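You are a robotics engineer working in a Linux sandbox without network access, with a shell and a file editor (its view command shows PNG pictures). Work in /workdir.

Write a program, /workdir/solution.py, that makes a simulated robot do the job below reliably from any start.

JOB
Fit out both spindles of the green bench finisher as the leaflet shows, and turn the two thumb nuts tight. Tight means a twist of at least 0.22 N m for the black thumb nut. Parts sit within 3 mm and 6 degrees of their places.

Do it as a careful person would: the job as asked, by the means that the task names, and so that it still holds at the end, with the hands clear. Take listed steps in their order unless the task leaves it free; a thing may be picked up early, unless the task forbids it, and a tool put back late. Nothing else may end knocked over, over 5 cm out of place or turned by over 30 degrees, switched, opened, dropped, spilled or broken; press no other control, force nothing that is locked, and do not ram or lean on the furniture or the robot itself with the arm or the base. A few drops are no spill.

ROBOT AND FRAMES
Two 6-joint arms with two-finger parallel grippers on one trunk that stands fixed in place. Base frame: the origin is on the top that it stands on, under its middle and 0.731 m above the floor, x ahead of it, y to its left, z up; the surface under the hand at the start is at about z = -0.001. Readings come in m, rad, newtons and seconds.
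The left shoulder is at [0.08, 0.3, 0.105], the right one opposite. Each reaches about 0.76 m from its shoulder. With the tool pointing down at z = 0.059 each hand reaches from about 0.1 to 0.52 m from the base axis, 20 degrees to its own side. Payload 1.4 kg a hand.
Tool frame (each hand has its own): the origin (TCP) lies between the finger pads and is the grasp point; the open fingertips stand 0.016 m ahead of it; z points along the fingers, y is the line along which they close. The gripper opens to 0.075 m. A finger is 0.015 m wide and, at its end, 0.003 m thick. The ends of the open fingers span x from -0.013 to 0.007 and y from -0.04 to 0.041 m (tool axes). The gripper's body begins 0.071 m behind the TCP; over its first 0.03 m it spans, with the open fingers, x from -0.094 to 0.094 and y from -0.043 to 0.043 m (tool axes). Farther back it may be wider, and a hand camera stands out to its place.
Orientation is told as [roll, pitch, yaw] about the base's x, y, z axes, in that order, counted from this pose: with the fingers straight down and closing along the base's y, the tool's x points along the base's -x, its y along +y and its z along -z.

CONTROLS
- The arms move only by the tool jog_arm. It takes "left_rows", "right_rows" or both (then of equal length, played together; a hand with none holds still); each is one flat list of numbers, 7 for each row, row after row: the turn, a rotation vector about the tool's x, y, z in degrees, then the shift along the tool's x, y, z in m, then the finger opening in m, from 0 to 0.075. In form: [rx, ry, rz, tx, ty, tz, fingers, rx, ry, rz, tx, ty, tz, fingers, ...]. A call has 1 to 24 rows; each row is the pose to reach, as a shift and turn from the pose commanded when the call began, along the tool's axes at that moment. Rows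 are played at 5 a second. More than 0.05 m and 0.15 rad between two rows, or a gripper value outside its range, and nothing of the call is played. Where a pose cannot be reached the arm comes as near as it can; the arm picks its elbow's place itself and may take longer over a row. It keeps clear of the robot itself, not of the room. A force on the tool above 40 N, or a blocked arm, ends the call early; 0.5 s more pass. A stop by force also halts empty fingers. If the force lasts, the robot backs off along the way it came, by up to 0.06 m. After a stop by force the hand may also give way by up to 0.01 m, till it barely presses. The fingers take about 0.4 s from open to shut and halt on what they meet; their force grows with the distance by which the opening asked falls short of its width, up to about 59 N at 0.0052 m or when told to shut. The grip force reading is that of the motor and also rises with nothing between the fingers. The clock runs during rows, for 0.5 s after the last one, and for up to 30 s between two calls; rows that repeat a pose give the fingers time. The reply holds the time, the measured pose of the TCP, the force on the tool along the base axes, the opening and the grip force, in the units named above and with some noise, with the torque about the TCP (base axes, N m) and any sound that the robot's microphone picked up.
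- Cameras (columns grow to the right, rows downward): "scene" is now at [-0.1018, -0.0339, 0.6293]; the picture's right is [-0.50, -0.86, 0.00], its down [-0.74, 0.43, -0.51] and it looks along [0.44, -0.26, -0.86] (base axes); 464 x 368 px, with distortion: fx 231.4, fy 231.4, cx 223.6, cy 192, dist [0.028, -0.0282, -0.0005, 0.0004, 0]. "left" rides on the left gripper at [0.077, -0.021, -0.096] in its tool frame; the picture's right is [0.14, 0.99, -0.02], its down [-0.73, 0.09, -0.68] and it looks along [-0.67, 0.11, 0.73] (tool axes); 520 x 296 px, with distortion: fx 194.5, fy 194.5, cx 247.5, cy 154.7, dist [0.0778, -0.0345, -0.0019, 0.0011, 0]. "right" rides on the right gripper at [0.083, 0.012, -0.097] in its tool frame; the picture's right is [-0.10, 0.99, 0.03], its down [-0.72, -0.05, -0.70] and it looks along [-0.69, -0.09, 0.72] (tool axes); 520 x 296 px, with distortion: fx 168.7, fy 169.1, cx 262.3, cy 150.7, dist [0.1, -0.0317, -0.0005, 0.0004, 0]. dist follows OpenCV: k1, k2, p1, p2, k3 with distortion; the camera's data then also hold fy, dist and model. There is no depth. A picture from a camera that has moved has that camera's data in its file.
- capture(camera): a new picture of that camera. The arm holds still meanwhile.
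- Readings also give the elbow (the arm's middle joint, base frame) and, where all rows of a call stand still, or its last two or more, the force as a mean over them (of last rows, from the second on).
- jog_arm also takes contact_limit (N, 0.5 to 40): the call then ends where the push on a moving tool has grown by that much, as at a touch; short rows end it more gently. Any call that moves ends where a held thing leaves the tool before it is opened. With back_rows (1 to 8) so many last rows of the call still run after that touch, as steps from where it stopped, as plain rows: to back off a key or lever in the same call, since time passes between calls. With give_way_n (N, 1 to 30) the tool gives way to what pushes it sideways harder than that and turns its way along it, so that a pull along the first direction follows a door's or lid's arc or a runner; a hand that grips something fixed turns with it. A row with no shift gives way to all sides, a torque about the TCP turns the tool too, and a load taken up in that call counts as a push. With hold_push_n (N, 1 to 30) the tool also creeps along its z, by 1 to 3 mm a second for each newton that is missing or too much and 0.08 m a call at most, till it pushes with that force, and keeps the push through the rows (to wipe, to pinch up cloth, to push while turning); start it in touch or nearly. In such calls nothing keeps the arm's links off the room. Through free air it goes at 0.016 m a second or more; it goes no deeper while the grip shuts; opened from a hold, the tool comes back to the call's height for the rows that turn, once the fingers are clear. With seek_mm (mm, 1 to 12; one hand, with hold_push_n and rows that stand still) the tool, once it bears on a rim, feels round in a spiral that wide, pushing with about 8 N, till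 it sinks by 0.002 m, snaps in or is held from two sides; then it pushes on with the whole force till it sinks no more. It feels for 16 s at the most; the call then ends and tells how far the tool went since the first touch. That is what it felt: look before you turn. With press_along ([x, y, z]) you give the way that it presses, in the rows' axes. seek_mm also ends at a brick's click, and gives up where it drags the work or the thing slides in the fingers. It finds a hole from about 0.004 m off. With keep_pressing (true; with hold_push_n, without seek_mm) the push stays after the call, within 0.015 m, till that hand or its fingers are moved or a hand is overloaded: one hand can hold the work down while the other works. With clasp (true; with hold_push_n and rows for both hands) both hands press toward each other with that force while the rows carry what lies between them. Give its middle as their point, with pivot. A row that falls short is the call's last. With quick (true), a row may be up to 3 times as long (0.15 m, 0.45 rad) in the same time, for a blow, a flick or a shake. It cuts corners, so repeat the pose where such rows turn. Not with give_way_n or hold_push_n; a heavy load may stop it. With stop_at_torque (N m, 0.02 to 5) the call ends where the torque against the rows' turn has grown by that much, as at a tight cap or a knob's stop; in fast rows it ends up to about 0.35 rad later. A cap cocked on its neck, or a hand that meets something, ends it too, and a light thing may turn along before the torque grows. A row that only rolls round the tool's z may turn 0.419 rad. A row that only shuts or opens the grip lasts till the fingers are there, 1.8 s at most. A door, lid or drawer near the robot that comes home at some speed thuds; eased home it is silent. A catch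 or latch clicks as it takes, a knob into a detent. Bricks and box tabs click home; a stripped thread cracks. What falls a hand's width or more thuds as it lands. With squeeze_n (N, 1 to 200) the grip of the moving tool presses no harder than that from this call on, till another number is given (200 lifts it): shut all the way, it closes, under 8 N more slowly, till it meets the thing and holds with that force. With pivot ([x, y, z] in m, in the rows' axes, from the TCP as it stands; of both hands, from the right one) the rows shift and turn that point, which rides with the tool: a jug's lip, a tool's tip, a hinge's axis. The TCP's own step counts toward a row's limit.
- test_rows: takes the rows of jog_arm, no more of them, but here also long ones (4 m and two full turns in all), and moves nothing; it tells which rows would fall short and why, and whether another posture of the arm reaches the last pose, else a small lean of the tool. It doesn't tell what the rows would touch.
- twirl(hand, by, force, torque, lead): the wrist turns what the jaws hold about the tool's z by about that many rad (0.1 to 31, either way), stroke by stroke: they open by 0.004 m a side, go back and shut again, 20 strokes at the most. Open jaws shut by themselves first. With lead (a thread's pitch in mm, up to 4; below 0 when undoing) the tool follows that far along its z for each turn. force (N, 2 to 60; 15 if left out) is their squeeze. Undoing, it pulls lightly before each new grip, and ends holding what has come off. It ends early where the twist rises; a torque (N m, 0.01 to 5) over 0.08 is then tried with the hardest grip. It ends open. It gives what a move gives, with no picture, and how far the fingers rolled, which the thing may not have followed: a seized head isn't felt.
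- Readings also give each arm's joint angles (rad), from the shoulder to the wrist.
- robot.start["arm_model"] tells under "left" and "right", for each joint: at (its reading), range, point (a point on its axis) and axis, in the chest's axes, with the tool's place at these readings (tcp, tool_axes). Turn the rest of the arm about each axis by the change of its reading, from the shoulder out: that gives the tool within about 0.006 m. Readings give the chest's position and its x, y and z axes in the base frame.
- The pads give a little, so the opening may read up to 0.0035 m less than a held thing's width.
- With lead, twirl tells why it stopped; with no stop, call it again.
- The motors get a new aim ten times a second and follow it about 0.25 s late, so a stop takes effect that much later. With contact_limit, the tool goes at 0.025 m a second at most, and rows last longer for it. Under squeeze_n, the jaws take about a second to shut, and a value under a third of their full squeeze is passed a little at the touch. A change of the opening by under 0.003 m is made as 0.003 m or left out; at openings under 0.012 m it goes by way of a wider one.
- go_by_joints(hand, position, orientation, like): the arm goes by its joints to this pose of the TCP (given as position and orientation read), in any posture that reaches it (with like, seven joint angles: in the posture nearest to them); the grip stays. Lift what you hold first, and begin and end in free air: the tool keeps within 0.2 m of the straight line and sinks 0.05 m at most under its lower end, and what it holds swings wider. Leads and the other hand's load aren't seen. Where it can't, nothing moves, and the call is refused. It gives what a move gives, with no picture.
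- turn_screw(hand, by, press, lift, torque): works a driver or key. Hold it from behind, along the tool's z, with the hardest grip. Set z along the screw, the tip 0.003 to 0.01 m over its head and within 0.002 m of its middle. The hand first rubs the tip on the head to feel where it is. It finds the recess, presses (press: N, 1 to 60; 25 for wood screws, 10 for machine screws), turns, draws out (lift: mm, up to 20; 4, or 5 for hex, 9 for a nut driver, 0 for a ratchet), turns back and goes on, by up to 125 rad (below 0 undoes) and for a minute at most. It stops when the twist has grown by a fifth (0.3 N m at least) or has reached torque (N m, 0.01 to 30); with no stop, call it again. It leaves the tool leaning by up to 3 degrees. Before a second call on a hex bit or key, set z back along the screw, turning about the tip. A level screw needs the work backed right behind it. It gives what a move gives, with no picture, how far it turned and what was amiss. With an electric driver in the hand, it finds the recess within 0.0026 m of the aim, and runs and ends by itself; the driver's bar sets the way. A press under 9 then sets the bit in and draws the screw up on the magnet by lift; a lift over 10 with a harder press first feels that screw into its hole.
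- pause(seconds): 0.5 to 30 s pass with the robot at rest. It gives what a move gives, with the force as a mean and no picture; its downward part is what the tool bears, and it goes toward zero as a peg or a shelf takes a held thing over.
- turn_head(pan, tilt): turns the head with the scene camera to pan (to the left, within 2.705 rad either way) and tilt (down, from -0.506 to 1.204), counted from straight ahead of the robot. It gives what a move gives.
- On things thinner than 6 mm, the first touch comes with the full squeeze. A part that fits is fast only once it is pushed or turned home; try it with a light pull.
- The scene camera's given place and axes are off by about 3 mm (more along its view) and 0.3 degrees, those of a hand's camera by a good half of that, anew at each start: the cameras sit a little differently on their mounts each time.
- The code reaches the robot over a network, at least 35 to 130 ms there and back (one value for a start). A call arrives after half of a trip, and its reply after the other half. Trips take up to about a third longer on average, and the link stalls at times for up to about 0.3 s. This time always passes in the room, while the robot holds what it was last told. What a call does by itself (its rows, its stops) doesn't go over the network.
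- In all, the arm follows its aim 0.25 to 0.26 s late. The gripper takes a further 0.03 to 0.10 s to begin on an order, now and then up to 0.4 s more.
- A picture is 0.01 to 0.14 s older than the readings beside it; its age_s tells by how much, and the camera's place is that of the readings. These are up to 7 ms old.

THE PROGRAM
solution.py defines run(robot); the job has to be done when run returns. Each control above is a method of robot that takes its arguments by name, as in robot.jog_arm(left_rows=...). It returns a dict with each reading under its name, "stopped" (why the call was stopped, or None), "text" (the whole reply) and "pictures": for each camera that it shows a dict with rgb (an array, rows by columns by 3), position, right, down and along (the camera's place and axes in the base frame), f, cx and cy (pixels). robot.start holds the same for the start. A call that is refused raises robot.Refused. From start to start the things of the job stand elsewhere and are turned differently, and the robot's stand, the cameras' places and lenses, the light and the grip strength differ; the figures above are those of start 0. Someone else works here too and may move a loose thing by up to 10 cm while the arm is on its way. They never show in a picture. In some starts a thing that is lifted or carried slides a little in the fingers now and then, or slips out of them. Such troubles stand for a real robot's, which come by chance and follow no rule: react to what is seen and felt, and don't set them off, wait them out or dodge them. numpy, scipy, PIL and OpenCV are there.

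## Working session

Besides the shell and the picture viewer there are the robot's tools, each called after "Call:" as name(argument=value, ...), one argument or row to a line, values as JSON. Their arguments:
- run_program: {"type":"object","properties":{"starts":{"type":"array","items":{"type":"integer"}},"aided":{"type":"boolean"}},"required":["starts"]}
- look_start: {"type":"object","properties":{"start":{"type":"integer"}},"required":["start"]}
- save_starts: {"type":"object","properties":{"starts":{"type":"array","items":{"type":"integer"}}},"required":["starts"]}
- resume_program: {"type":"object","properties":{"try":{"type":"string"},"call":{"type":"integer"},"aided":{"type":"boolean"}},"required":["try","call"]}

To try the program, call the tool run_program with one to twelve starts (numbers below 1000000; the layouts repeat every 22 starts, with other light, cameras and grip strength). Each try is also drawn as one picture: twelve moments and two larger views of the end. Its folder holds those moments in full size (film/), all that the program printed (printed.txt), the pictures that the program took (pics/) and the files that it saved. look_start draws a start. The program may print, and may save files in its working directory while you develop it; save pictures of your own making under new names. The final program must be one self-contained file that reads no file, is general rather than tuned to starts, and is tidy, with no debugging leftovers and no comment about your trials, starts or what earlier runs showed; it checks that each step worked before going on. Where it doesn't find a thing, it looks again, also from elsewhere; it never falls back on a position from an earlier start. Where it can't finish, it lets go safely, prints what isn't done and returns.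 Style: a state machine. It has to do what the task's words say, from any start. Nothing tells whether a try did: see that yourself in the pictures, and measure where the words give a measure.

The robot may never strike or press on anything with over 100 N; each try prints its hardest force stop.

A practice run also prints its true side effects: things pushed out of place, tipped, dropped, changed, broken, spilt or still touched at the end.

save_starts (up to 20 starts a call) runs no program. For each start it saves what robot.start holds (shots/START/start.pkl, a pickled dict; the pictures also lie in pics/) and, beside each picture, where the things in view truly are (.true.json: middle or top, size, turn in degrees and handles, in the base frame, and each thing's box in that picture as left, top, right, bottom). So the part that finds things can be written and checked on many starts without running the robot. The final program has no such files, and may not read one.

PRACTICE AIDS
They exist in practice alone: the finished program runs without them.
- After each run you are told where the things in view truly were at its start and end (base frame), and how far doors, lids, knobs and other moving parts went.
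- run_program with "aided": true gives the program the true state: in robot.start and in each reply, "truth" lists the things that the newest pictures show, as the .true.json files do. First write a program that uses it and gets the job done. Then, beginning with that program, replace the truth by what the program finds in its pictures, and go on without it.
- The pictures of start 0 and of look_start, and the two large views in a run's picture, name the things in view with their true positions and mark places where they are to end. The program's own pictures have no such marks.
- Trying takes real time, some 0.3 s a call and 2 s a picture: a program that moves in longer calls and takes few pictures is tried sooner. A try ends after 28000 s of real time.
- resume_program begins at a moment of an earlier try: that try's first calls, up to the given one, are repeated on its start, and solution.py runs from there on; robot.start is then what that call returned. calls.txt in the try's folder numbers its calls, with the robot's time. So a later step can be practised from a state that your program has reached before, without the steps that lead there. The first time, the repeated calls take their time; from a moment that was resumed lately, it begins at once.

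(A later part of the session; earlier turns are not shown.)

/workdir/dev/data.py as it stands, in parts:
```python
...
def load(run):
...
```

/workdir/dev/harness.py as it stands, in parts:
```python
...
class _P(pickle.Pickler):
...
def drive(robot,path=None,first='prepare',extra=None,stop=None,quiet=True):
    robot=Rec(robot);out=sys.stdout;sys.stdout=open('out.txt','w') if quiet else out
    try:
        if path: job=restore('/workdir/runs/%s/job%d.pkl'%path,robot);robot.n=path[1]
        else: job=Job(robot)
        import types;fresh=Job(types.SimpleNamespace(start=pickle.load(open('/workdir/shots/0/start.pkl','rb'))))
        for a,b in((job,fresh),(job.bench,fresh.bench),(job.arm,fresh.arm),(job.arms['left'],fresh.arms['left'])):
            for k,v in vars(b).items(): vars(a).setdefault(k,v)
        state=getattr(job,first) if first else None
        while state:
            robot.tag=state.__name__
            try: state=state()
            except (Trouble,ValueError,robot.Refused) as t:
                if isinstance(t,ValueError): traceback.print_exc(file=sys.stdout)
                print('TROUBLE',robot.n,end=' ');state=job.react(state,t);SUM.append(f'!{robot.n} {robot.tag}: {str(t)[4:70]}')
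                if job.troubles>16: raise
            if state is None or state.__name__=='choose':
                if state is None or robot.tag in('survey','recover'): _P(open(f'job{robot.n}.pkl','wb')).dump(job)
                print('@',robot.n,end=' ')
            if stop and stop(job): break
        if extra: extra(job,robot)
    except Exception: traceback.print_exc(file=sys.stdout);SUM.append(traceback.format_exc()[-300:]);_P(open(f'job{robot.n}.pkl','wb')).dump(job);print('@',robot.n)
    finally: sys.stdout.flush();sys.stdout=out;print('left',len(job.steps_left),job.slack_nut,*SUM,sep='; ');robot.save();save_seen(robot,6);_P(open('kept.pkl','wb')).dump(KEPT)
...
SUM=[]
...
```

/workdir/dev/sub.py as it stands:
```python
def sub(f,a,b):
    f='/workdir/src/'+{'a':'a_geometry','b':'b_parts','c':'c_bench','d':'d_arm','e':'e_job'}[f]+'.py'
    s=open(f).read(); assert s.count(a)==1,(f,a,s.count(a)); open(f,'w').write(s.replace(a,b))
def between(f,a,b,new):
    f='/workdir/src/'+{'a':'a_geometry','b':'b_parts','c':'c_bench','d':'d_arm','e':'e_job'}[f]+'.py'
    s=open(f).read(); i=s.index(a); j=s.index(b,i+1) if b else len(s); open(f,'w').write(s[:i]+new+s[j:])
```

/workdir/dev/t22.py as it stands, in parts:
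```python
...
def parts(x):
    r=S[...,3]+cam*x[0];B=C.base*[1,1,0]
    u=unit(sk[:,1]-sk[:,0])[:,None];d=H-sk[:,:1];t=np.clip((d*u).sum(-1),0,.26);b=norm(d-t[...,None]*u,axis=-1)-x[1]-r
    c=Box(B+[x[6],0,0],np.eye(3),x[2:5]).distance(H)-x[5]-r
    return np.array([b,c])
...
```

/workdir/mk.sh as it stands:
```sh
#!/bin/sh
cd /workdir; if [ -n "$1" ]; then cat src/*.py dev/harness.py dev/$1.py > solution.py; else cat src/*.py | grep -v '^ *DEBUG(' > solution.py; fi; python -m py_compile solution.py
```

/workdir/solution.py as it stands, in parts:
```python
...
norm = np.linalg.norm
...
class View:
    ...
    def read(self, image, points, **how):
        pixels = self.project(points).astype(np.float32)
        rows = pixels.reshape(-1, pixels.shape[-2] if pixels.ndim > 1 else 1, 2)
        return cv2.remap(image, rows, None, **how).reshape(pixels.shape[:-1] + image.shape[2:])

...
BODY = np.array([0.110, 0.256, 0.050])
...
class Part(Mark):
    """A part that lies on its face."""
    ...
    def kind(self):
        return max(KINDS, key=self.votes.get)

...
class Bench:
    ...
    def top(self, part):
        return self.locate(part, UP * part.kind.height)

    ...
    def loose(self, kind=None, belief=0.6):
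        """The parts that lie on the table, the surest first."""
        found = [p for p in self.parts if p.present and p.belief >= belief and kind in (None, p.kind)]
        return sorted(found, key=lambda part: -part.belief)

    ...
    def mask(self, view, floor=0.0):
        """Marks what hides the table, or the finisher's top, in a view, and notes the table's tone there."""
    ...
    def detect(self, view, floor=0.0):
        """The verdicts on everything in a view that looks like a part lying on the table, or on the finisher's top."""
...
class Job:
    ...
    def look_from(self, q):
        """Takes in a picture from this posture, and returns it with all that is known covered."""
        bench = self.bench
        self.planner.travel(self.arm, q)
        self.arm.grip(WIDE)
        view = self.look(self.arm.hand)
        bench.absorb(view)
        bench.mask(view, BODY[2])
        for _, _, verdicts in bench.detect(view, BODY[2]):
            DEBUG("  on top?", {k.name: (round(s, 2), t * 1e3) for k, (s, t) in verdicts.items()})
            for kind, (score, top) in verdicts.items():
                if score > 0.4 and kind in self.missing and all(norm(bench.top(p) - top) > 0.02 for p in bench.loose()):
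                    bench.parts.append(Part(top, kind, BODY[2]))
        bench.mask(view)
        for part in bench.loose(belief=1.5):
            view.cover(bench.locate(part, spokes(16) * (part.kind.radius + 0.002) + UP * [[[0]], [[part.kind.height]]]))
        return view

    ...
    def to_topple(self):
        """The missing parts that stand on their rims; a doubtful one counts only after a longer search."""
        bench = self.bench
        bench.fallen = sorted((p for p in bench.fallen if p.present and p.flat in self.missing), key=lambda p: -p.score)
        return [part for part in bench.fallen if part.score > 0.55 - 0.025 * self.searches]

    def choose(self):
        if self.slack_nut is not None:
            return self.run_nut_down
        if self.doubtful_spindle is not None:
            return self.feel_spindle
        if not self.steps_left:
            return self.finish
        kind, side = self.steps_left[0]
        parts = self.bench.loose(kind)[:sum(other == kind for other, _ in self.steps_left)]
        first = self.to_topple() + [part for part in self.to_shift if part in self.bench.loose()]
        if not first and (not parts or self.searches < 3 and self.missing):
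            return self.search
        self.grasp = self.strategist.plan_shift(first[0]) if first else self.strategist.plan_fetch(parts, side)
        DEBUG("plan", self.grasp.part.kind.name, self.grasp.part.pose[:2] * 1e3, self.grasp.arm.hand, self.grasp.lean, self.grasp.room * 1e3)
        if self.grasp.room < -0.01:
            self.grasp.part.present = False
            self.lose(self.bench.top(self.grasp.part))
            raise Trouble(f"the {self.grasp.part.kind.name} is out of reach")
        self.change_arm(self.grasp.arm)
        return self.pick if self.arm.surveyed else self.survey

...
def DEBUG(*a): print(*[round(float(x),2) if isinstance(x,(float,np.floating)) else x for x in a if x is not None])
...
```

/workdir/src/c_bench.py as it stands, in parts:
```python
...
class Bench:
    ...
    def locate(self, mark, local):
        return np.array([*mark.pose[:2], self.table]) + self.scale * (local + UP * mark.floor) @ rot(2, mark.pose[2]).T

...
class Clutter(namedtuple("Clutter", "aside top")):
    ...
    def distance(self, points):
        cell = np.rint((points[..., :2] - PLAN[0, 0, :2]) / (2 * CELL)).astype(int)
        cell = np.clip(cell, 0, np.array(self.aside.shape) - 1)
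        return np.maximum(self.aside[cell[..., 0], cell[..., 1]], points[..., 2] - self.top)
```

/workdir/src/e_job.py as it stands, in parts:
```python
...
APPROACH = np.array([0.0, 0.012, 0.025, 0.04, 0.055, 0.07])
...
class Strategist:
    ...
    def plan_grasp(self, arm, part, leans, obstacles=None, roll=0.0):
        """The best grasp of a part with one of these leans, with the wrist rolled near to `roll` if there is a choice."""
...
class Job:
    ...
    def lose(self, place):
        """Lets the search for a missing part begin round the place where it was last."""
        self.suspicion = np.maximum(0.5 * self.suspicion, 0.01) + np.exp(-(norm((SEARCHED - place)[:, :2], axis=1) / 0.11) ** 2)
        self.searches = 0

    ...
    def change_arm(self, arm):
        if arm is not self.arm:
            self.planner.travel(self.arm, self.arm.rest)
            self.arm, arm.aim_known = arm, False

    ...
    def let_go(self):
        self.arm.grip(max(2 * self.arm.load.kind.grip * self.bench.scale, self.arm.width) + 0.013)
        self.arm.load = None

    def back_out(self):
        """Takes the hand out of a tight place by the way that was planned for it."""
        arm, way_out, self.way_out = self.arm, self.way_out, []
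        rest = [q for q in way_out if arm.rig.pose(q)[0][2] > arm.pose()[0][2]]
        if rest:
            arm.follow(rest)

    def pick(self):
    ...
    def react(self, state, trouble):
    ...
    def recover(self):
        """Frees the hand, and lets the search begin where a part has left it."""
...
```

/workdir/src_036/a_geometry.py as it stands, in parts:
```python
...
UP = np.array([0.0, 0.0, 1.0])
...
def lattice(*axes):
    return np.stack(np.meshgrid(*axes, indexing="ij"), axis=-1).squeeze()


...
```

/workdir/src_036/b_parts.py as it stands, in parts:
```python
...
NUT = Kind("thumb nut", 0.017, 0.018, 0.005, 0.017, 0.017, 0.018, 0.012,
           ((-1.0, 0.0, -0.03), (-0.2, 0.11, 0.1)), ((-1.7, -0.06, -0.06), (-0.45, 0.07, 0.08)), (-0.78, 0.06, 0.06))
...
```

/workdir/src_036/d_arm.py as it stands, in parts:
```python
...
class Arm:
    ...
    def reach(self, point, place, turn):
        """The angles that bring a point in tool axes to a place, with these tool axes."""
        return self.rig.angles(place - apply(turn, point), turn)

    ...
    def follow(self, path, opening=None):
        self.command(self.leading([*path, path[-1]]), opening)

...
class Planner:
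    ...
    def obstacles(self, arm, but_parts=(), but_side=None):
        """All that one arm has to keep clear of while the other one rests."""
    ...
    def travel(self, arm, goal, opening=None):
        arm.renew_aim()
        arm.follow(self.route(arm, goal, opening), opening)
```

```bash
cd /workdir; cat > dev/t63.py <<'E'
import pickle,numpy as np,sys,glob
for d in sorted(glob.glob(f'/workdir/runs/{sys.argv[1]}*')):
    L=pickle.load(open(d+'/log.pkl','rb'));last={}
    for i,(n,k,r,t) in enumerate(L):
        for x in r.get('truth',[]):
            if any(w in x['name'] for w in('flange','drum','spacer','brass','brush','mop','nut')) or 'centre' not in x: continue
            s=np.r_[np.array(x['centre'])*1e3,x.get('yaw',0)]
            if x['name'] in last and np.abs(s-last[x['name']][0]).max()>2.5: print(d[-8:],last[x['name']][1],i,t,x['name'],last[x['name']][0],s)
            last[x['name']]=s,i
E
python dev/t63.py 038; grep -A9 'INJ red' runs/038_start300[57]/out.txt | cut -c1-200; grep -A22 'INJ yellow' runs/038_start3005/out.txt | cut -c1-200;  grep -B6 'INJ yellow' runs/038_start3005/out.txt | cut -c1-200; grep -h 'on top' runs/038*/out.txt | cut -c1-200
```

```text
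runs/038_start3005/out.txt:INJ red drum 61 [ 339.7 -414.4   63.7]
runs/038_start3005/out.txt-  on top? {'flange': (np.float64(0.07), array([ 338.2, -416.5,   57.2])), 'red drum': (np.float64(0.52), array([ 339.2, -420.9,   80.4])), 'yellow drum': (np.float64(0.05), 
runs/038_start3005/out.txt-plan red drum [ 379.6 -458. ] right 0.1 13.22
runs/038_start3005/out.txt-  spot 0.11 [2.  3.3 0. ]
runs/038_start3005/out.txt-  grip 0.0 54.82 [-0.9  0.3 -3.6]
runs/038_start3005/out.txt-Trouble in pick: the red drum is not in the fingers
runs/038_start3005/out.txt-  rim? red drum 0.03 [ 48.2 -83.8  21.7] 119.18
runs/038_start3005/out.txt-  on top? {'flange': (np.float64(0.09), array([ 337.9, -417. ,   57.5])), 'red drum': (np.float64(0.66), array([ 338.5, -420. ,   80.7])), 'yellow drum': (np.float64(0.14), 
runs/038_start3005/out.txt-plan red drum [ 338.5 -420. ] right -0.4 15.37
runs/038_start3005/out.txt-  spot 0.87 [0.8 0.8 0. ]
--
runs/038_start3007/out.txt:INJ red drum 255 [ 363.7 -145.3   61.7]
runs/038_start3007/out.txt-  on top? {'flange': (np.float64(0.17), array([ 362.7, -147.7,   55.8])), 'red drum': (np.float64(0.49), array([ 361.3, -144. ,   77.1])), 'yellow drum': (np.float64(0.08), 
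runs/038_start3007/out.txt-plan red drum [ 361.3 -144. ] right -0.4 11.54
runs/038_start3007/out.txt-  spot 0.83 [0.5 0.5 0. ]
runs/038_start3007/out.txt-  grip 0.0 50.42 [-0.6 -1.2 -2.1]
runs/038_start3007/out.txt-Trouble in pick: the red drum is not in the fingers
runs/038_start3007/out.txt-  on top? {'flange': (np.float64(0.23), array([ 418.8, -125.4,   55.7])), 'red drum': (np.float64(0.64), array([ 419.1, -131.2,   77. ])), 'yellow drum': (np.float64(0.04), 
runs/038_start3007/out.txt-plan red drum [ 419.1 -131.2] right 0.1 6.34
runs/038_start3007/out.txt-  spot 0.76 [-0.6 -0.   0. ]
runs/038_start3007/out.txt-  grip 47.7 50.44 [-1.  -0.7 -0.5]
INJ yellow drum 244 [   0.    0. 1000.]
  spot 0.97 [-0. -0. -0.]
  grip 51.0 56.89 [1.4 0.8 0.2]

INJ mop 276 [160.  -60.   23.2]
  spot 0.92 [0.3 0.3 0. ]
  grip 43.5 45.32 [-0.2  0.   0.2]

INJ brass disc 291 [ 340.6 -186.7   55.7]
  on top? {'brass disc': (np.float64(0.51), array([ 337.6, -190.9,   64.1]))}
  rim? mop 0.68 [159.  -66.6  23. ] 104.28
  rim mop 0.9 [159. -67.  23.] 104.28
plan mop [159. -67.] right 0.05 30.0
  grip 19.5 21.08 [ 0.8 -1.2 -0.4]
plan brass disc [ 337.6 -190.9] right -0.4 6.45
  spot 0.9 [ 0.3  0.3 -0. ]
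  grip 44.7 45.31 [ 0.8 -0.9 -1.8]
  spot 0.68 [-0.6 -0.6 -0. ]
  grip 39.0 40.03 [ 0.6  1.  -1.1]

INJ flange 373 [520.   20.   14.6]
  rim? flange 0.47 [525.8  10.6  14.6] 89.38
  rim flange 0.48 [526.6   9.4  14.6] 81.93
  rim? flange 0.22 [ 517.  -575.    14.7] 67.04
plan flange [194.6  59. ] right 0.25 30.0
  grip 10.2 10.54 [ 0.4 -1.7 -3.1]
  spot 0.96 [ 0.  0. -0.]
  grip 0.0 44.26 [ 1.2  3.2 -9.6]

INJ yellow drum 244 [   0.    0. 1000.]
  on top? {'flange': (np.float64(0.01), array([ 379.6, -379.4,   55.3])), 'mop': (np.float64(0.8), array([ 378.5, -380.7,   65. ]))}
  on top? {'brass disc': (np.float64(0.85), array([ 347.4, -168.2,   61.6]))}
  on top? {'flange': (np.float64(0.1), array([ 327.2, -126.7,   55.9])), 'red drum': (np.float64(0.55), array([ 325.2, -128.8,   78.6])), 'yellow drum': (np.float64(0.06), array([ 325.4, -128.4,   74.
  on top? {'flange': (np.float64(0.0), array([ 345.9, -177.7,   56. ])), 'mop': (np.float64(0.82), array([ 345.8, -174.5,   66.3]))}
  on top? {'flange': (np.float64(0.61), array([ 327.9, -134.7,   56.6])), 'red drum': (np.float64(0.03), array([ 327.6, -139.1,   79.3])), 'yellow drum': (np.float64(0.81), array([ 327.6, -138.6,   75
  on top? {'flange': (np.float64(0.07), array([ 338.2, -416.5,   57.2])), 'red drum': (np.float64(0.52), array([ 339.2, -420.9,   80.4])), 'yellow drum': (np.float64(0.05), array([ 338.8, -420. ,   76
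  on top? {'flange': (np.float64(0.09), array([ 337.9, -417. ,   57.5])), 'red drum': (np.float64(0.66), array([ 338.5, -420. ,   80.7])), 'yellow drum': (np.float64(0.14), array([ 338.4, -419.2,   76
  on top? {'brass disc': (np.float64(0.51), array([ 337.6, -190.9,   64.1]))}
  on top? {'brass disc': (np.float64(0.46), array([ 334.2, -279.1,   63.9])), 'black brush': (np.float64(0.76), array([ 340.6, -282.1,   84.9])), 'brown brush': (np.float64(0.04), array([ 340.6, -282.
  on top? {'flange': (np.float64(0.01), array([ 364.4, -166.1,   54.8])), 'mop': (np.float64(0.84), array([ 363.5, -163.6,   64.5]))}
  on top? {'flange': (np.float64(0.37), array([356. ,  -7.4,  55.4])), 'mop': (np.float64(0.02), array([358. , -12.2,  65.1])), 'thumb nut': (np.float64(0.33), array([357.4, -11. ,  63.2]))}
  on top? {'flange': (np.float64(0.17), array([ 362.7, -147.7,   55.8])), 'red drum': (np.float64(0.49), array([ 361.3, -144. ,   77.1])), 'yellow drum': (np.float64(0.08), array([ 361.3, -144.2,   73
  on top? {'flange': (np.float64(0.23), array([ 418.8, -125.4,   55.7])), 'red drum': (np.float64(0.64), array([ 419.1, -131.2,   77. ])), 'yellow drum': (np.float64(0.04), array([ 419. , -130.1,   73
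```

```bash
cd /workdir; cat > /tmp/e4.py <<'E'
exec(open('/workdir/dev/sub.py').read())
between('e','        for _, _, verdicts in bench.detect(view, BODY[2]):','        bench.mask(view)\n','''        for kind, top, verdicts in bench.detect(view, BODY[2]):
            DEBUG("  on top?", kind.name, verdicts[kind][0], top * 1e3)
            if kind in self.missing and verdicts[kind][0] > 0.45 and all(norm(bench.top(p) - top) > 0.02 for p in bench.loose()):
                bench.parts.append(Part(top, kind, BODY[2]))
''')
sub('e','first = self.to_topple() + [part for part in self.to_shift if part in self.bench.loose()]','first = self.to_topple() + [part for part in self.bench.loose() if part in self.to_shift]')
E
python /tmp/e4.py; cat dev/full.py; ./mk.sh; grep -c DEBUG solution.py; wc solution.py; awk 'length>130' solution.py | wc -l
```

```text
def run(robot): drive(robot)
0
  1968  11938 102778 solution.py
1
```

```bash
cd /workdir; cat > dev/t64.py <<'E'
import pickle,numpy as np,sys,glob,json
from collections import Counter
C=Counter()
for f in glob.glob('/workdir/shots/*/pics/*scene*.true.json'):
    j=json.load(open(f));j=j if isinstance(j,list) else j.get('things',j)
    for x in j:
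        if any(w in x['name'] for w in('flange','drum','spacer','brass','brush','mop','nut')): C[x['name'],x.get('tilt')]+=1
print(C)
for d in sorted(glob.glob('/workdir/runs/03[4-8]*')+glob.glob('/workdir/runs/02[3-8]*')):
    try: L=pickle.load(open(d+'/log.pkl','rb'))
    except Exception: continue
    S={}
    for i,(n,k,r,t) in enumerate(L):
        for x in r.get('truth',[]):
            if x.get('tilt',0)>150: S[x['name']]=(i,t,x['centre'])
    if S: print(d[-14:],S)
E
python dev/t64.py; grep -h 'DROP thumb' runs/036*/out.txt
```

```text
Counter({('steel flange', 0): 148, ('blue spacer', 0): 110, ('black thumb nut', 0): 79, ('red sanding drum', 0): 40, ('yellow sanding drum', 0): 40, ('brass burnishing disc', 0): 40, ('white felt mop', 0): 40, ('brown round brush', 0): 40, ('black round brush', 0): 38})
/034_start3004 {'yellow sanding drum': (187, 'pick', [0.143, -0.008, 0.008])}
/035_start3002 {'steel flange': (365, 'choose', [0.17, -0.519, -0.001])}
/035_start3004 {'white felt mop': (477, 'choose', [0.157, 0.027, 0.004]), 'steel flange': (477, 'choose', [0.358, 0.045, -0.002]), 'black thumb nut': (477, 'choose', [0.425, -0.382, 0.003]), 'blue spacer': (477, 'choose', [0.449, 0.065, 0.001])}
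/035_start3005 {'brass burnishing disc': (514, 'choose', [0.127, -0.502, 0.0]), 'blue spacer': (514, 'choose', [0.349, -0.04, 0.0]), 'yellow sanding drum': (514, 'choose', [0.138, 0.05, 0.007])}
/035_start3007 {'steel flange': (423, 'choose', [0.117, 0.099, 0.001])}
/035_start3009 {'steel flange': (151, 'set_down', [0.212, -0.445, -0.002])}
/035_start3010 {'black thumb nut': (312, 'choose', [0.182, 0.011, 0.001]), 'blue spacer': (208, 'set_down', [0.133, -0.513, 0.004])}
/036_start3015 {'yellow sanding drum': (988, 'finish', [0.38, -0.151, 0.113]), 'blue spacer': (988, 'finish', [0.381, -0.151, 0.133])}
/036_start3017 {'blue spacer': (708, 'carry', [0.401, -0.271, 0.106]), 'brown round brush': (1009, 'finish', [0.414, -0.423, 0.158])}
/038_start3004 {'blue spacer': (455, 'set_down', [0.214, 0.097, 0.001])}
/038_start3005 {'white felt mop': (591, 'set_down', [0.138, -0.05, 0.002])}
/038_start3007 {'blue spacer': (355, 'set_down', [0.12, -0.034, 0.007])}
```

```bash
cd /workdir; cat > dev/x_flip.py <<'E'
def tilt_near(job,p):
    for _,_,r,_ in job.robot.log[::-1]:
        for t in r.get('truth',[]):
            if 'nut' in t['name'] and norm(np.array(t['centre'][:2])-p[:2])<.015: return t['tilt']
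    return -1
def step(job,state):
    job.robot.tag=state.__name__
    try: return state()
    except (Trouble,ValueError,job.robot.Refused) as t:
        SUM.append(f'({job.robot.n} {str(t)[:40]})');return job.react(state,t)
def flip_nuts(job):
    robot=job.robot;rng=np.random.default_rng(1);S=job.strategist;arm=S.fitter;bench=job.bench
    for n in range(6):
        nuts=bench.loose(NUT)[:2]
        if any(tilt_near(job,p.pose)>150 for p in nuts): SUM.append(f'FLIPPED after {n}');break
        job.change_arm(arm)
        g=max((S.plan_grasp(arm,p,[-0.55,-0.6]) for p in nuts),key=lambda g:g.merit)
        if g.room<.005: SUM.append('no nut in reach');break
        job.grasp=g;kind=NUT;S.tried=[]
        try:
            if job.pick()==job.choose: continue
            places=lattice(np.arange(.16,.4,.02),np.arange(-.55,.0,.02),[bench.table]).reshape(-1,3);rng.shuffle(places)
            room=np.min([o.distance(places) for o in job.planner.obstacles(arm)],axis=0)
            for place in places[room>kind.radius+.04][:60]:
                spot=S.plan_grasp(arm,Part(place,kind),[0.8])
                if spot.room>.006: break
            mid=arm.load.top-arm.load.axis*kind.height*bench.scale/2
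            place=bench.locate(spot.part,UP*kind.radius)
            at=lambda d: arm.reach(mid,place+np.multiply.outer(d,UP),spot.turn)
            job.planner.travel(arm,at(.06));arm.follow(at([.04,.02,.01,.003]));job.way_out=at(APPROACH);job.let_go();job.back_out();SUM.append(f'stood {tilt_near(job,place)}')
        except (Trouble,robot.Refused) as e:
            SUM.append('!inj '+str(e)[:30]);state=job.recover()
        else: job.lose(place);state=job.choose
        while state and not(state==job.choose and not job.missing) and state!=job.leave:
            if state==job.choose and not job.to_topple(): state=job.search
            state=step(job,state)
    job.picks=job.troubles=0
    _P(open(f'job{robot.n}.pkl','wb')).dump(job);SUM.append(f'ck {robot.n}')
DONE=[]
def stop(job):
    if len(job.steps_left)==2 and not DONE: DONE.append(1);flip_nuts(job)
    return job.troubles>3 and DONE
def run(robot): drive(robot,stop=stop)
E
./mk.sh x_flip
```

```text
(no output)
```

Call:
run_program(
  starts=[3004,3005],
  aided=true,
)

```text
start 3004: the program ran to its end; ended at 2004 s after 1123 calls; force stops 0; side effects: none; picture: runs/039_start3004/film.png
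truly, at the start (base frame, m): steel flange middle [0.557, 0.162, -0.002], turned 156.0 degrees; red sanding drum middle [0.196, -0.332, 0.01], turned -97.0 degrees; blue spacer middle [0.451, -0.198, 0.001], turned 143.0 degrees; yellow sanding drum middle [0.217, -0.063, 0.008], turned 85.0 degrees; blue spacer middle [0.231, 0.069, 0.001], turned -157.0 degrees; brass burnishing disc middle [0.431, 0.165, 0.002], turned -34.0 degrees; steel flange middle [0.587, 0.086, -0.002], turned 129.0 degrees; steel flange middle [0.414, -0.341, -0.002], turned -101.0 degrees; black round brush middle [0.491, -0.482, 0.012], turned 169.0 degrees; white felt mop middle [0.393, 0.012, 0.004], turned -161.0 degrees; blue spacer middle [0.265, -0.337, 0.001], turned 58.0 degrees; brown round brush middle [0.254, -0.194, 0.012], turned -133.0 degrees; steel flange middle [0.096, -0.137, -0.002], turned -78.0 degrees; black thumb nut middle [0.297, 0.174, 0.003], turned -57.0 degrees; black thumb nut middle [0.28, -0.448, 0.003], turned -1.0 degrees; pink buckle strap middle [0.499, 0.325, 0.025], turned -6.0 degrees
truly, at the end (base frame, m): steel flange middle [0.375, -0.101, 0.177], turned -90.0 degrees; red sanding drum middle [0.375, -0.1, 0.08], turned 97.0 degrees; blue spacer middle [0.375, -0.101, 0.148], turned -161.0 degrees; yellow sanding drum middle [0.375, -0.101, 0.126], turned 56.0 degrees; blue spacer middle [0.376, -0.1, 0.104], turned 173.0 degrees; brass burnishing disc middle [0.375, -0.101, 0.164], turned -126.0 degrees; steel flange middle [0.36, -0.247, 0.178], turned 94.0 degrees; black round brush middle [0.36, -0.247, 0.082], turned -86.0 degrees; white felt mop middle [0.361, -0.247, 0.11], turned -46.0 degrees; brown round brush middle [0.36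, -0.248, 0.154], turned -140.0 degrees; steel flange middle [0.375, -0.1, 0.058], turned 6.0 degrees; black thumb nut middle [0.361, -0.248, 0.192], turned -154.0 degrees; black thumb nut middle [0.375, -0.101, 0.191], turned 120.0 degrees; right cork midsole middle [0.339, 0.334, 0.0], turned -6.0 degrees; right black outsole middle [0.349, 0.431, 0.011], turned -6.0 degrees; right cream footbed middle [0.329, 0.236, -0.002], turned -6.0 degrees
left; 0; None; stood 90; stood 90; FLIPPED after 2; ck 614; !835 thread: thumb nut does not go onto its spindle

start 3005: the program ran to its end; ended at 2248 s after 1379 calls; force stops 0; side effects: none; picture: runs/039_start3005/film.png
truly, at the start (base frame, m): steel flange middle [0.231, -0.089, -0.003], turned -75.0 degrees; red sanding drum middle [0.277, -0.244, 0.009], turned 131.0 degrees; yellow sanding drum middle [0.127, -0.004, 0.007], turned 142.0 degrees; blue spacer middle [0.25, -0.035, 0.0], turned -59.0 degrees; brass burnishing disc middle [0.375, -0.034, 0.0], turned 179.0 degrees; steel flange middle [0.246, -0.461, -0.003], turned -171.0 degrees; steel flange middle [0.24, -0.172, -0.003], turned -138.0 degrees; black round brush middle [0.16, -0.389, 0.011], turned 180.0 degrees; white felt mop middle [0.131, -0.073, 0.002], turned 71.0 degrees; blue spacer middle [0.429, -0.084, 0.0], turned 21.0 degrees; brown round brush middle [0.344, -0.559, 0.011], turned -101.0 degrees; steel flange middle [0.173, -0.599, -0.003], turned 23.0 degrees; black thumb nut middle [0.286, -0.377, 0.001], turned -143.0 degrees; black thumb nut middle [0.429, -0.525, 0.001], turned -51.0 degrees; pink heel cup middle [0.462, 0.292, 0.019], turned 0.0 degrees; pink buckle strap middle [0.468,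 0.205, 0.024], turned 0.0 degrees
truly, at the end (base frame, m): red sanding drum middle [0.387, -0.23, 0.08], turned 131.0 degrees; blue spacer middle [0.387, -0.23, 0.15], turned 44.0 degrees; yellow sanding drum middle [0.387, -0.23, 0.127], turned 76.0 degrees; blue spacer middle [0.387, -0.229, 0.105], turned 132.0 degrees; brass burnishing disc middle [0.387, -0.23, 0.166], turned 146.0 degrees; steel flange middle [0.387, -0.23, 0.058], turned -147.0 degrees; steel flange middle [0.387, -0.229, 0.18], turned -156.0 degrees; black round brush middle [0.388, -0.382, 0.082], turned 141.0 degrees; white felt mop middle [0.387, -0.382, 0.112], turned -11.0 degrees; blue spacer middle [0.387, -0.382, 0.13], turned 104.0 degrees; brown round brush middle [0.388, -0.382, 0.157], turned -70.0 degrees; steel flange middle [0.387, -0.381, 0.181], turned -160.0 degrees; black thumb nut middle [0.387, -0.381, 0.196], turned 76.0 degrees; black thumb nut middle [0.387, -0.23, 0.195], turned -92.0 degrees; right black outsole middle [0.308, 0.295, 0.011], turned 0.0 degrees; right cork midsole middle [0.308, 0.197, -0.002], turned 0.0 degrees
left; 0; None; !43 pick: spacer is not in the fingers; stood 90; stood 90; no nut in reach; ck 697; !702 pick: thumb nut does not lie where it seemed to; !787 run_nut_down: thumb nut is not between the fingers; !1018 thread: thumb nut does not go onto its spindle
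```

```bash
cd /workdir; for s in 3004 3005; do echo == $s; awk '/thumb nut/{f=1} f' runs/039_start$s/out.txt | grep -v '  load' | awk '/stroke/{c++; if(c%6!=1) next} /try/{d++; if(d%5!=1) next} {print}' | cut -c1-150 | head -75; done
```

```text
== 3004
  rim? thumb nut 0.49 [208.6 -21.   11.8] 67.04
  rim thumb nut 0.53 [203.  -21.8  11.9] 59.59
plan thumb nut [203.  -21.8] right 0.0 30.0
  grip 18.1 18.56 [ 0.6 -0.4 -0.2]
  spot 0.9 [ 0.  -0.5 -0. ]
  grip 33.7 35.05 [ 0.6 -1.3 -0.5]
  rim? thumb nut 0.49 [ 207.  -300.2   12. ] 74.48
  rim thumb nut 0.56 [ 206.2 -299.4   12. ] 74.48
plan thumb nut [ 206.2 -299.4] right 0.0 7.42
  grip 18.1 18.57 [-0.   0.1 -2.2]
plan thumb nut [ 404.9 -384.6] right -0.44 14.35
  spot 0.79 [ 0.1 -0.5 -0. ]
  grip 33.4 35.07 [-0.3  2.7 -1.5]
   try [ 0.3 -1.2  0. ] [ 0.4 -1.6  0. ] [ 2.3 -0.  -6.7] 20.59 ([379, -98, 212], 178, -172.0)
   sideways [5.3 6.5 7.6]
   sideways [7.6 5.6 4.4]
   try [ -1.3  -1.4 -11. ] [ 0.5 -1.5  0. ] [  0.3  -0.4 -11.5] 40.73 ([378, -99, 208], 173, -173.0)
   try [ -1.5  -1.6 -11.5] [ 1.4 -0.8  0. ] [  0.8   0.3 -11.5] 43.94 ([378, -99, 208], 173, -172.0)
   try [ -1.5  -1.6 -11.6] [ 1.9 -0.8  0. ] [  1.8  -0.1 -11.6] 43.73 ([379, -99, 208], 173, -172.0)
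   try [ -1.5  -1.6 -11.9] [ 3.2 -0.   0. ] [  2.4   0.1 -10.1] 49.85 ([379, -99, 208], 172, -172.0)
TROUBLE 835 Trouble in thread: the thumb nut does not go onto its spindle
@ 842 @ 842 plan thumb nut [255. -50.] right -0.44 22.88
  spot 0.87 [ 0.  0. -0.]
  grip 33.8 35.07 [-1.2  1.4 -0.2]
   try [ 0.3 -1.2  0. ] [-0.9 -2.5  0. ] [ 2.6 -1.1 -6.6] 21.71 ([378, -100, 211], 177, 178.0)
   sideways [5.1 7.7 6.4]
   sideways [-0.   0.8  1.8]
   on 0.67 0.0 [0.5 1.1 0. ]
@ 881    stroke 8.0 33.8 ([375, -101, 199], 180, 54.0)
   stroke 10.0 33.2 ([375, -101, 196], 180, 45.0)
   stroke 14.0 33.1 ([375, -101, 192], 180, 45.0)
   tighten 44.0 9.0 ([375, -101, 191], 180, 121.0)
   tighten 67.0 9.0 ([375, -101, 191], 180, 120.0)
@ 977 plan thumb nut [297.  173.2] left -0.05 18.0
  spot 0.81 [ 0.6  1.2 -0. ]
  grip 33.3 35.06 [ 0.9  0.4 -1. ]
@ 992 plan thumb nut [240.  55.] right -0.41 24.17
  spot 0.89 [ 0.1  0.  -0. ]
  grip 33.5 35.06 [-1.  -0.2 -1.2]
   sideways [0.5 1.7 0.2]
   on 0.53 0.01 [ 1.7 -2.5  0. ]
   stroke 12.0 34.1 ([360, -248, 199], 0, -85.0)
   stroke 9.0 33.5 ([360, -248, 196], 0, -98.0)
   stroke 7.0 33.5 ([361, -248, 192], 0, -101.0)
   tighten 50.0 6.0 ([361, -248, 192], 0, -154.0)
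   tighten 58.0 6.0 ([361, -248, 192], 0, -154.0)
@ 1122 Both spindles are fitted out and both thumb nuts are tight.
@ 1123 
== 3005
  rim? thumb nut 0.42 [279.4 -92.2  11.4] 44.69
  rim thumb nut 0.48 [277.4 -95.8  11.4] 37.24
  rim? thumb nut 0.23 [ 279.8 -115.    11.4] 22.35
  rim? thumb nut 0.29 [370.6 282.2  11.4] 22.35
plan thumb nut [277.4 -95.8] right -0.05 30.0
  grip 18.6 19.03 [ 0.6 -0.3 -2.4]
  spot 0.94 [-0.3 -0.4  0. ]
  grip 34.5 35.94 [ 1.   0.3 -0.2]
  rim? thumb nut 0.4 [338.6 -95.4  11.4] 22.35
  rim thumb nut 0.5 [336.2 -97.   11.4] 14.9
plan thumb nut [335.  -97.1] right -0.41 24.41
  spot 0.34 [-2.2  0.9  0. ]
TROUBLE 702 Trouble in pick: the thumb nut does not lie where it seemed to
@ 702   rim? thumb nut 0.49 [337.  -94.2  11.3] 22.35
  rim thumb nut 0.48 [335.  -97.   11.3] 14.9
@ 714   rim? thumb nut 0.2 [ 526.2 -552.6   11.3] 52.14
@ 721   rim? thumb nut 0.21 [363.  137.4  11.3] 37.24
@ 730 plan thumb nut [335. -97.] right -0.05 30.0
  grip 18.6 19.02 [ 1.5  0.  -1.3]
@ 750 @ 756 plan thumb nut [240.2 -61.2] right -0.41 23.3
  spot 0.92 [-0.4  0.2  0. ]
  grip 34.5 35.93 [ 2.4 -0.5 -0.4]
   try [ 1.7 -0.8  0. ] [ 1.4 -1.   0. ] [ 2.8 -1.3 -3.6] 32.65 ([389, -229, 212], 3, -67.0)
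   sideways [0.  1.7 2.7]
   on 0.55 0.0 [5.2 1.9 0. ]
@ 783 TROUBLE 787 Trouble in run_nut_down: the thumb nut is not between the fingers
@ 789   rim? thumb nut 0.39 [ 423.4 -128.2   11.4] 22.35
  rim thumb nut 0.0 [ -20.  -840.    11.4] 0.0
@ 801 plan thumb nut [ 423.8 -121.3] right -0.41 24.4
  spot 0.84 [ 0.2 -0.9 -0. ]
  grip 34.8 35.87 [2.3 2.  0.1]
   sideways [10.   5.6  6.1]
   try [  2.8   0.9 -11.6] [12.5  0.1  0. ] [ 13.5   4.2 -12.8] 35.91 ([401, -225, 211], 172, -149.0)
   try [  2.8   0.9 -13. ] [13.7  0.2  0. ] [ 14.5   2.2 -13.8] 40.61 ([403, -227, 211], 170, -149.0)
   try [  2.8   0.9 -12.4] [15.2 -0.2  0. ] [ 15.9   0.8 -12. ] 43.2 ([404, -229, 211], 166, -149.0)
   try [  2.8   0.9 -12.4] [15.5  0.   0. ] [ 16.1   0.8 -12.8] 41.85 ([404, -227, 210], 166, -149.0)
   try [  2.8   0.9 -12.8] [15.6 -0.3  0. ] [ 16.7   6.4 -12.8] 33.5 ([405, -223, 209], 166, -148.0)
TROUBLE 1018 Trouble in thread: the thumb nut does not go onto its spindle
@ 1025 @ 1025 plan thumb nut [ 424.2 -523.4] right -0.41 12.08
  spot 0.72 [ 0.9  0.2 -0. ]
  grip 33.9 35.88 [ 0.7 -0.2  1.1]
   try [ 2.  -1.3 -2.4] [ 1.4 -1.2  0. ] [ 2.9 -0.9 -8.7] 27.61 
   sideways [-0.1  1.4  1.2]
   on 0.75 0.0 [ 1.8 -0.6  0. ]
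@ 1080    stroke 9.0 34.8 
   stroke 6.0 34.5 
   stroke 10.0 34.2 
   stroke 13.0 34.2 
   tighten 37.0 8.0 
   tighten 31.0 8.0 
   tighten 42.0 8.0 
   tighten 56.0 8.0 
   tighten 56.0 8.0 
@ 1196 plan thumb nut [390. -95.] right -0.41 14.49
  spot 0.86 [0.2 0.3 0. ]
  grip 34.5 35.88 [-0.3  0.2 -1.6]
   sideways [8.9 4.4 5.9]
   sideways [0.4 1.1 0.5]
   on 0.52 0.0 [1.9 0.7 0. ]
   stroke 12.0 34.8 ([387, -381, 203], 180, -20.0)
   stroke 13.0 34.8 ([387, -381, 200], 180, 14.0)
   stroke 10.0 35.1 ([387, -381, 197], 180, 50.0)
   tighten 45.0 8.0 ([387, -381, 196], 180, 76.0)
   tighten 70.0 8.0 ([387, -381, 196], 180, 76.0)
@ 1378 Both spindles are fitted out and both thumb nuts are tight.
@ 1379 
```

```bash
cd /workdir; grep -A14 'plan thumb nut \[ 404.9' runs/039_start3004/out.txt | cut -c1-150; grep -A14 'plan thumb nut \[255' runs/039_start3004/out.txt | cut -c1-150;  grep -A32 'plan thumb nut \[240.2' runs/039_start3005/out.txt | cut -c1-150; grep -A12 'plan thumb nut \[390' runs/039_start3005/out.txt | cut -c1-150; echo; grep -h -B1 sideways runs/02[3-8]*/out.txt runs/036*/out.txt | grep -v '^--' | paste - - | python -c "
import sys,re
for l in sys.stdin:
    b=re.findall(r'\[([^\]]*)\]',l);print('t%s r%s s[%s]'%(b[0].split()[2],b[2].split()[2],' '.join(b[-1].split())),end='; ')"
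```

```text
plan thumb nut [ 404.9 -384.6] right -0.44 14.35
  spot 0.79 [ 0.1 -0.5 -0. ]
  grip 33.4 35.07 [-0.3  2.7 -1.5]
  load 0.65 [1.1 0.  1.6] [-4.8 -2.7  9.9]
   try [ 0.3 -1.2  0. ] [ 0.4 -1.6  0. ] [ 2.3 -0.  -6.7] 20.59 ([379, -98, 212], 178, -172.0)
   sideways [5.3 6.5 7.6]
   try [ 0.1 -0.4 -6.7] [ 0.2 -0.5  0. ] [  0.6   0.8 -10.5] 32.79 ([378, -98, 209], 175, -173.0)
   sideways [7.6 5.6 4.4]
   try [-0.9 -1.6 -8.6] [ 0.2 -1.5  0. ] [  0.9  -0.8 -11. ] 28.62 ([378, -99, 208], 174, -173.0)
   try [ -1.3  -1.4 -10.5] [ 0.7 -0.7  0. ] [  0.9  -0.6 -11.4] 30.39 ([378, -99, 208], 173, -173.0)
   try [ -1.3  -1.4 -10.7] [ 0.7 -0.6  0. ] [  0.8  -0.6 -11.4] 43.11 ([378, -99, 208], 173, -173.0)
  load 0.71 [-4.8 -2.7  9.9] [-4.3 -3.4 10.2]
   try [ -1.3  -1.4 -11. ] [ 0.5 -1.5  0. ] [  0.3  -0.4 -11.5] 40.73 ([378, -99, 208], 173, -173.0)
   try [ -1.3  -1.6 -11.4] [ 0.7 -1.5  0. ] [  0.2  -0.5 -11.5] 42.77 ([378, -99, 208], 173, -173.0)
   try [ -1.3  -1.6 -11.4] [ 0.6 -1.6  0. ] [  0.2  -0.3 -11.5] 42.15 ([378, -99, 208], 173, -173.0)
@ 842 @ 842 plan thumb nut [255. -50.] right -0.44 22.88
  spot 0.87 [ 0.  0. -0.]
  grip 33.8 35.07 [-1.2  1.4 -0.2]
  load 0.69 [ 3.5 -0.   4.2] [-0.4 -2.6 11.2]
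   try [ 0.3 -1.2  0. ] [-0.9 -2.5  0. ] [ 2.6 -1.1 -6.6] 21.71 ([378, -100, 211], 177, 178.0)
   sideways [5.1 7.7 6.4]
   try [ 0.3 -1.  -6.6] [ 0.5 -0.3  0. ] [ -0.3  -1.5 -14.8] 22.53 ([377, -100, 203], 174, 178.0)
   sideways [-0.   0.8  1.8]
   on 0.67 0.0 [0.5 1.1 0. ]
@ 881    stroke 8.0 33.8 ([375, -101, 199], 180, 54.0)
   stroke 12.0 33.4 ([375, -101, 198], 180, -69.0)
   stroke 9.0 33.1 ([375, -101, 198], 180, 168.0)
   stroke 10.0 33.2 ([375, -101, 197], 180, 46.0)
   stroke 10.0 33.2 ([375, -101, 197], 180, -74.0)
   stroke 11.0 33.2 ([375, -101, 196], 180, 165.0)
@ 750 @ 756 plan thumb nut [240.2 -61.2] right -0.41 23.3
  spot 0.92 [-0.4  0.2  0. ]
  grip 34.5 35.93 [ 2.4 -0.5 -0.4]
  load 0.62 [4.2 0.  3.9] [3.6 0.6 3.6]
   try [ 1.7 -0.8  0. ] [ 1.4 -1.   0. ] [ 2.8 -1.3 -3.6] 32.65 ([389, -229, 212], 3, -67.0)
   sideways [0.  1.7 2.7]
   on 0.55 0.0 [5.2 1.9 0. ]
@ 783 TROUBLE 787 Trouble in run_nut_down: the thumb nut is not between the fingers
@ 789   rim? thumb nut 0.39 [ 423.4 -128.2   11.4] 22.35
  rim thumb nut 0.0 [ -20.  -840.    11.4] 0.0
@ 801 plan thumb nut [ 423.8 -121.3] right -0.41 24.4
  spot 0.84 [ 0.2 -0.9 -0. ]
  grip 34.8 35.87 [2.3 2.  0.1]
  load 0.65 [2.8 0.  3.8] [-2.7  0.6 12.3]
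   try [3.  0.1 0. ] [ 3.  -0.1  0. ] [  6.6  -0.4 -10.7] 8.0 ([394, -229, 212], 176, -149.0)
   sideways [10.   5.6  6.1]
   try [  2.8   0.9 -10.7] [8.3 0.3 0. ] [ 11.1   3.6 -11.3] 32.18 ([398, -226, 212], 175, -149.0)
   try [  2.8   0.9 -11. ] [10.4  0.2  0. ] [ 12.2   3.6 -11.9] 33.87 ([400, -226, 212], 175, -149.0)
   try [  2.8   0.9 -11.3] [11.4  0.2  0. ] [ 12.7   0.8 -11.9] 34.71 ([400, -228, 212], 174, -149.0)
   try [  2.8   0.9 -11.6] [12.5  0.1  0. ] [ 13.5   4.2 -12.8] 35.91 ([401, -225, 211], 172, -149.0)
  load 0.69 [-2.7  0.6 12.3] [-3.2  0.5 12.2]
   try [  2.8   0.9 -11.9] [12.3  0.6  0. ] [ 13.2   0.9 -13. ] 38.29 ([401, -228, 211], 172, -149.0)
   try [  2.8   0.9 -11.9] [12.5 -0.2  0. ] [ 13.8   4.5 -12.8] 34.89 ([402, -225, 211], 171, -149.0)
   try [  2.8   0.9 -12.8] [13.   0.2  0. ] [ 13.9   1.4 -13.1] 40.8 ([402, -227, 211], 170, -149.0)
   try [  2.8   0.9 -12.8] [13.1 -0.1  0. ] [ 14.5   4.1 -13.4] 35.97 ([403, -225, 211], 170, -149.0)
   try [  2.8   0.9 -13. ] [13.7  0.2  0. ] [ 14.5   2.2 -13.8] 40.61 ([403, -227, 211], 170, -149.0)
  load 0.63 [-3.2  0.5 12.2] [-1.  -0.2 10.9]
   try [  2.8   0.9 -13.1] [14.1 -0.   0. ] [ 15.1   2.5 -11.8] 42.71 ([403, -228, 211], 169, -149.0)
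   try [  2.8   0.9 -13.1] [14.3 -0.1  0. ] [ 16.    7.6 -12.3] 32.76 ([404, -223, 210], 167, -148.0)
   try [  2.8   0.9 -13.1] [14.6  2.1  0. ] [ 17.2   2.5 -12.9] 34.85 ([405, -227, 210], 167, -149.0)
   try [  2.8   0.9 -12.9] [14.4  0.2  0. ] [ 16.    4.  -12.4] 37.34 ([404, -226, 210], 167, -149.0)
   try [  2.8   0.9 -12.4] [15.2 -0.2  0. ] [ 15.9   0.8 -12. ] 43.2 ([404, -229, 211], 166, -149.0)
  load 0.67 [-1.  -0.2 10.9] [-2.8  0.6 10.2]
@ 1196 plan thumb nut [390. -95.] right -0.41 14.49
  spot 0.86 [0.2 0.3 0. ]
  grip 34.5 35.88 [-0.3  0.2 -1.6]
  load 0.64 [ 2.8 -0.   2. ] [-0.3  0.8  9.4]
   try [1.8 0.1 0. ] [ 1.8 -0.2  0. ] [ 4.7 -1.5 -8.1] 15.86 ([390, -383, 213], 177, -171.0)
   sideways [8.9 4.4 5.9]
   try [ 1.8  0.9 -8.1] [0.9 1.7 0. ] [ 2.7  0.7 -9.5] 41.86 ([389, -382, 212], 175, -171.0)
   try [ 0.8 -0.1 -8.8] [0.9 0.5 0. ] [  1.6   0.2 -14.7] 27.54 ([388, -382, 207], 174, -171.0)
   sideways [0.4 1.1 0.5]
   on 0.52 0.0 [1.9 0.7 0. ]
@ 1241    stroke 8.0 35.1 ([387, -381, 205], 180, 76.0)
   stroke 15.0 34.8 ([387, -381, 205], 180, -37.0)
   stroke 11.0 34.2 ([387, -381, 204], 180, -150.0)

t0. r-7.2 s[-0.2 1. 2.2]; t0. r-6.8 s[-0.1 1.2 0.9]; t0. r-3.5 s[-0. 1.6 6.6]; t-0.5 r-7.1 s[-0.1 0.9 0.9]; t0. r-7.4 s[0.1 1.9 1.1]; t1. r-6. s[-0.1 0.4 1.2]; t0. r-8. s[0.4 1.5 1.2]; t0. r-6.7 s[0.4 0.8 2.]; t0. r-4.2 s[-0.9 0.3 1.5]; t0. r-6.2 s[-0.2 0.9 1.]; t0. r-7.3 s[-0. 1.7 0.9]; t0. r-7.4 s[-0. 1.4 1.6]; t0. r-9.2 s[0.2 0.7 1.5]; t0. r-8.1 s[0.2 2.2 0.8]; t0. r-7.4 s[0.5 0. 2.8]; t-0.1 r-4.3 s[0.5 1. 1.7]; t0. r-9.1 s[-0.2 1.1 1.1]; t0. r-8.5 s[-0.4 1.2 0.6]; t-2.9 r-8. s[0.6 -0.3 2.2]; t0. r-6.6 s[-0.1 1. 1.3]; t0. r-3.7 s[0.1 6. 2.6]; t-0.5 r-8.2 s[-0.5 1.1 0.4]; t-2.1 r-10. s[0.3 1.3 0.2]; t0.9 r-5.9 s[-0.2 0.9 1.3]; t-1.1 r-7.7 s[-0.5 1.6 1.5];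 t0. r-7. s[0.3 0.8 0.6]; t-1.1 r-8.1 s[-0.2 0.5 1.1]; t0. r-7. s[0.3 0.9 1.7]; t-2.7 r-9.4 s[-0.1 0.8 1.3]; t0. r-7. s[0.2 1.8 0.7]; t-2.1 r-9.5 s[-0. 0.6 1.3]; t0.2 r-6.2 s[-0.2 0.3 1.6]; t0. r-7.5 s[-0.1 0.3 2.7]; t0. r-5.8 s[0.3 0.7 0.1]; t0. r-6. s[0.5 1.4 1.5]; t-1. r-6.5 s[0.3 1. 1.3]; t0. r-9. s[0.3 0.5 0.9]; t0. r-8.6 s[0. 0.3 1.1]; t0. r-8.7 s[-0.7 1.8 1.5]; t0. r-7.6 s[0.1 1.1 1.2]; t0. r-7.2 s[0.2 0.2 0.6]; t1.3 r-3.3 s[-0.4 0.4 1.3]; t-1.6 r-7.7 s[0.2 1.5 0.9]; t0. r-5.5 s[0.5 0.9 0.2]; t0. r-3.5 s[4.8 4.9 6.7]; t-3.5 r-9.8 s[-0. 0.9 2.1]; t0. r-6. s[0.5 0.7 0.8]; t0. r-9. s[0. 0.8 1.1]; t0. r-8. s[0.5 1.8 0.4]; t-0.4 r-6.9 s[0.1 1.1 1.9]; t-0.2 r-6.7 s[0.1 1. 1.4]; t-1.9 r-7.7 s[0.3 1.3 0.7]; t0. r-6.3 s[-0.1 1.3 1.6]; t-0. r-9.8 s[-0.6 -0.1 2.9]; t0. r-7.1 s[0.2 0.6 0.9]; t-1.1 r-6.5 s[-0. 1.2 2.]; t2.7 r-3. s[0.2 0.5 1.3]; t-2.7 r-9.3 s[-0.1 1.4 1.3]; t-0. r-6.6 s[0. 0.5 1.6]; t0. r-9.7 s[0.5 0.8 0.9]; t-0.1 r-7.4 s[-0. 0.9 1.7]; t-1.7 r-10.1 s[0.1 1.2 1.6]; t-0. r-8.9 s[-0. 1.4 0.7]; t-1.5 r-8.8 s[-0. 0.2 0.8]; t0. r-6.5 s[0.2 1. 0.6]; 
```

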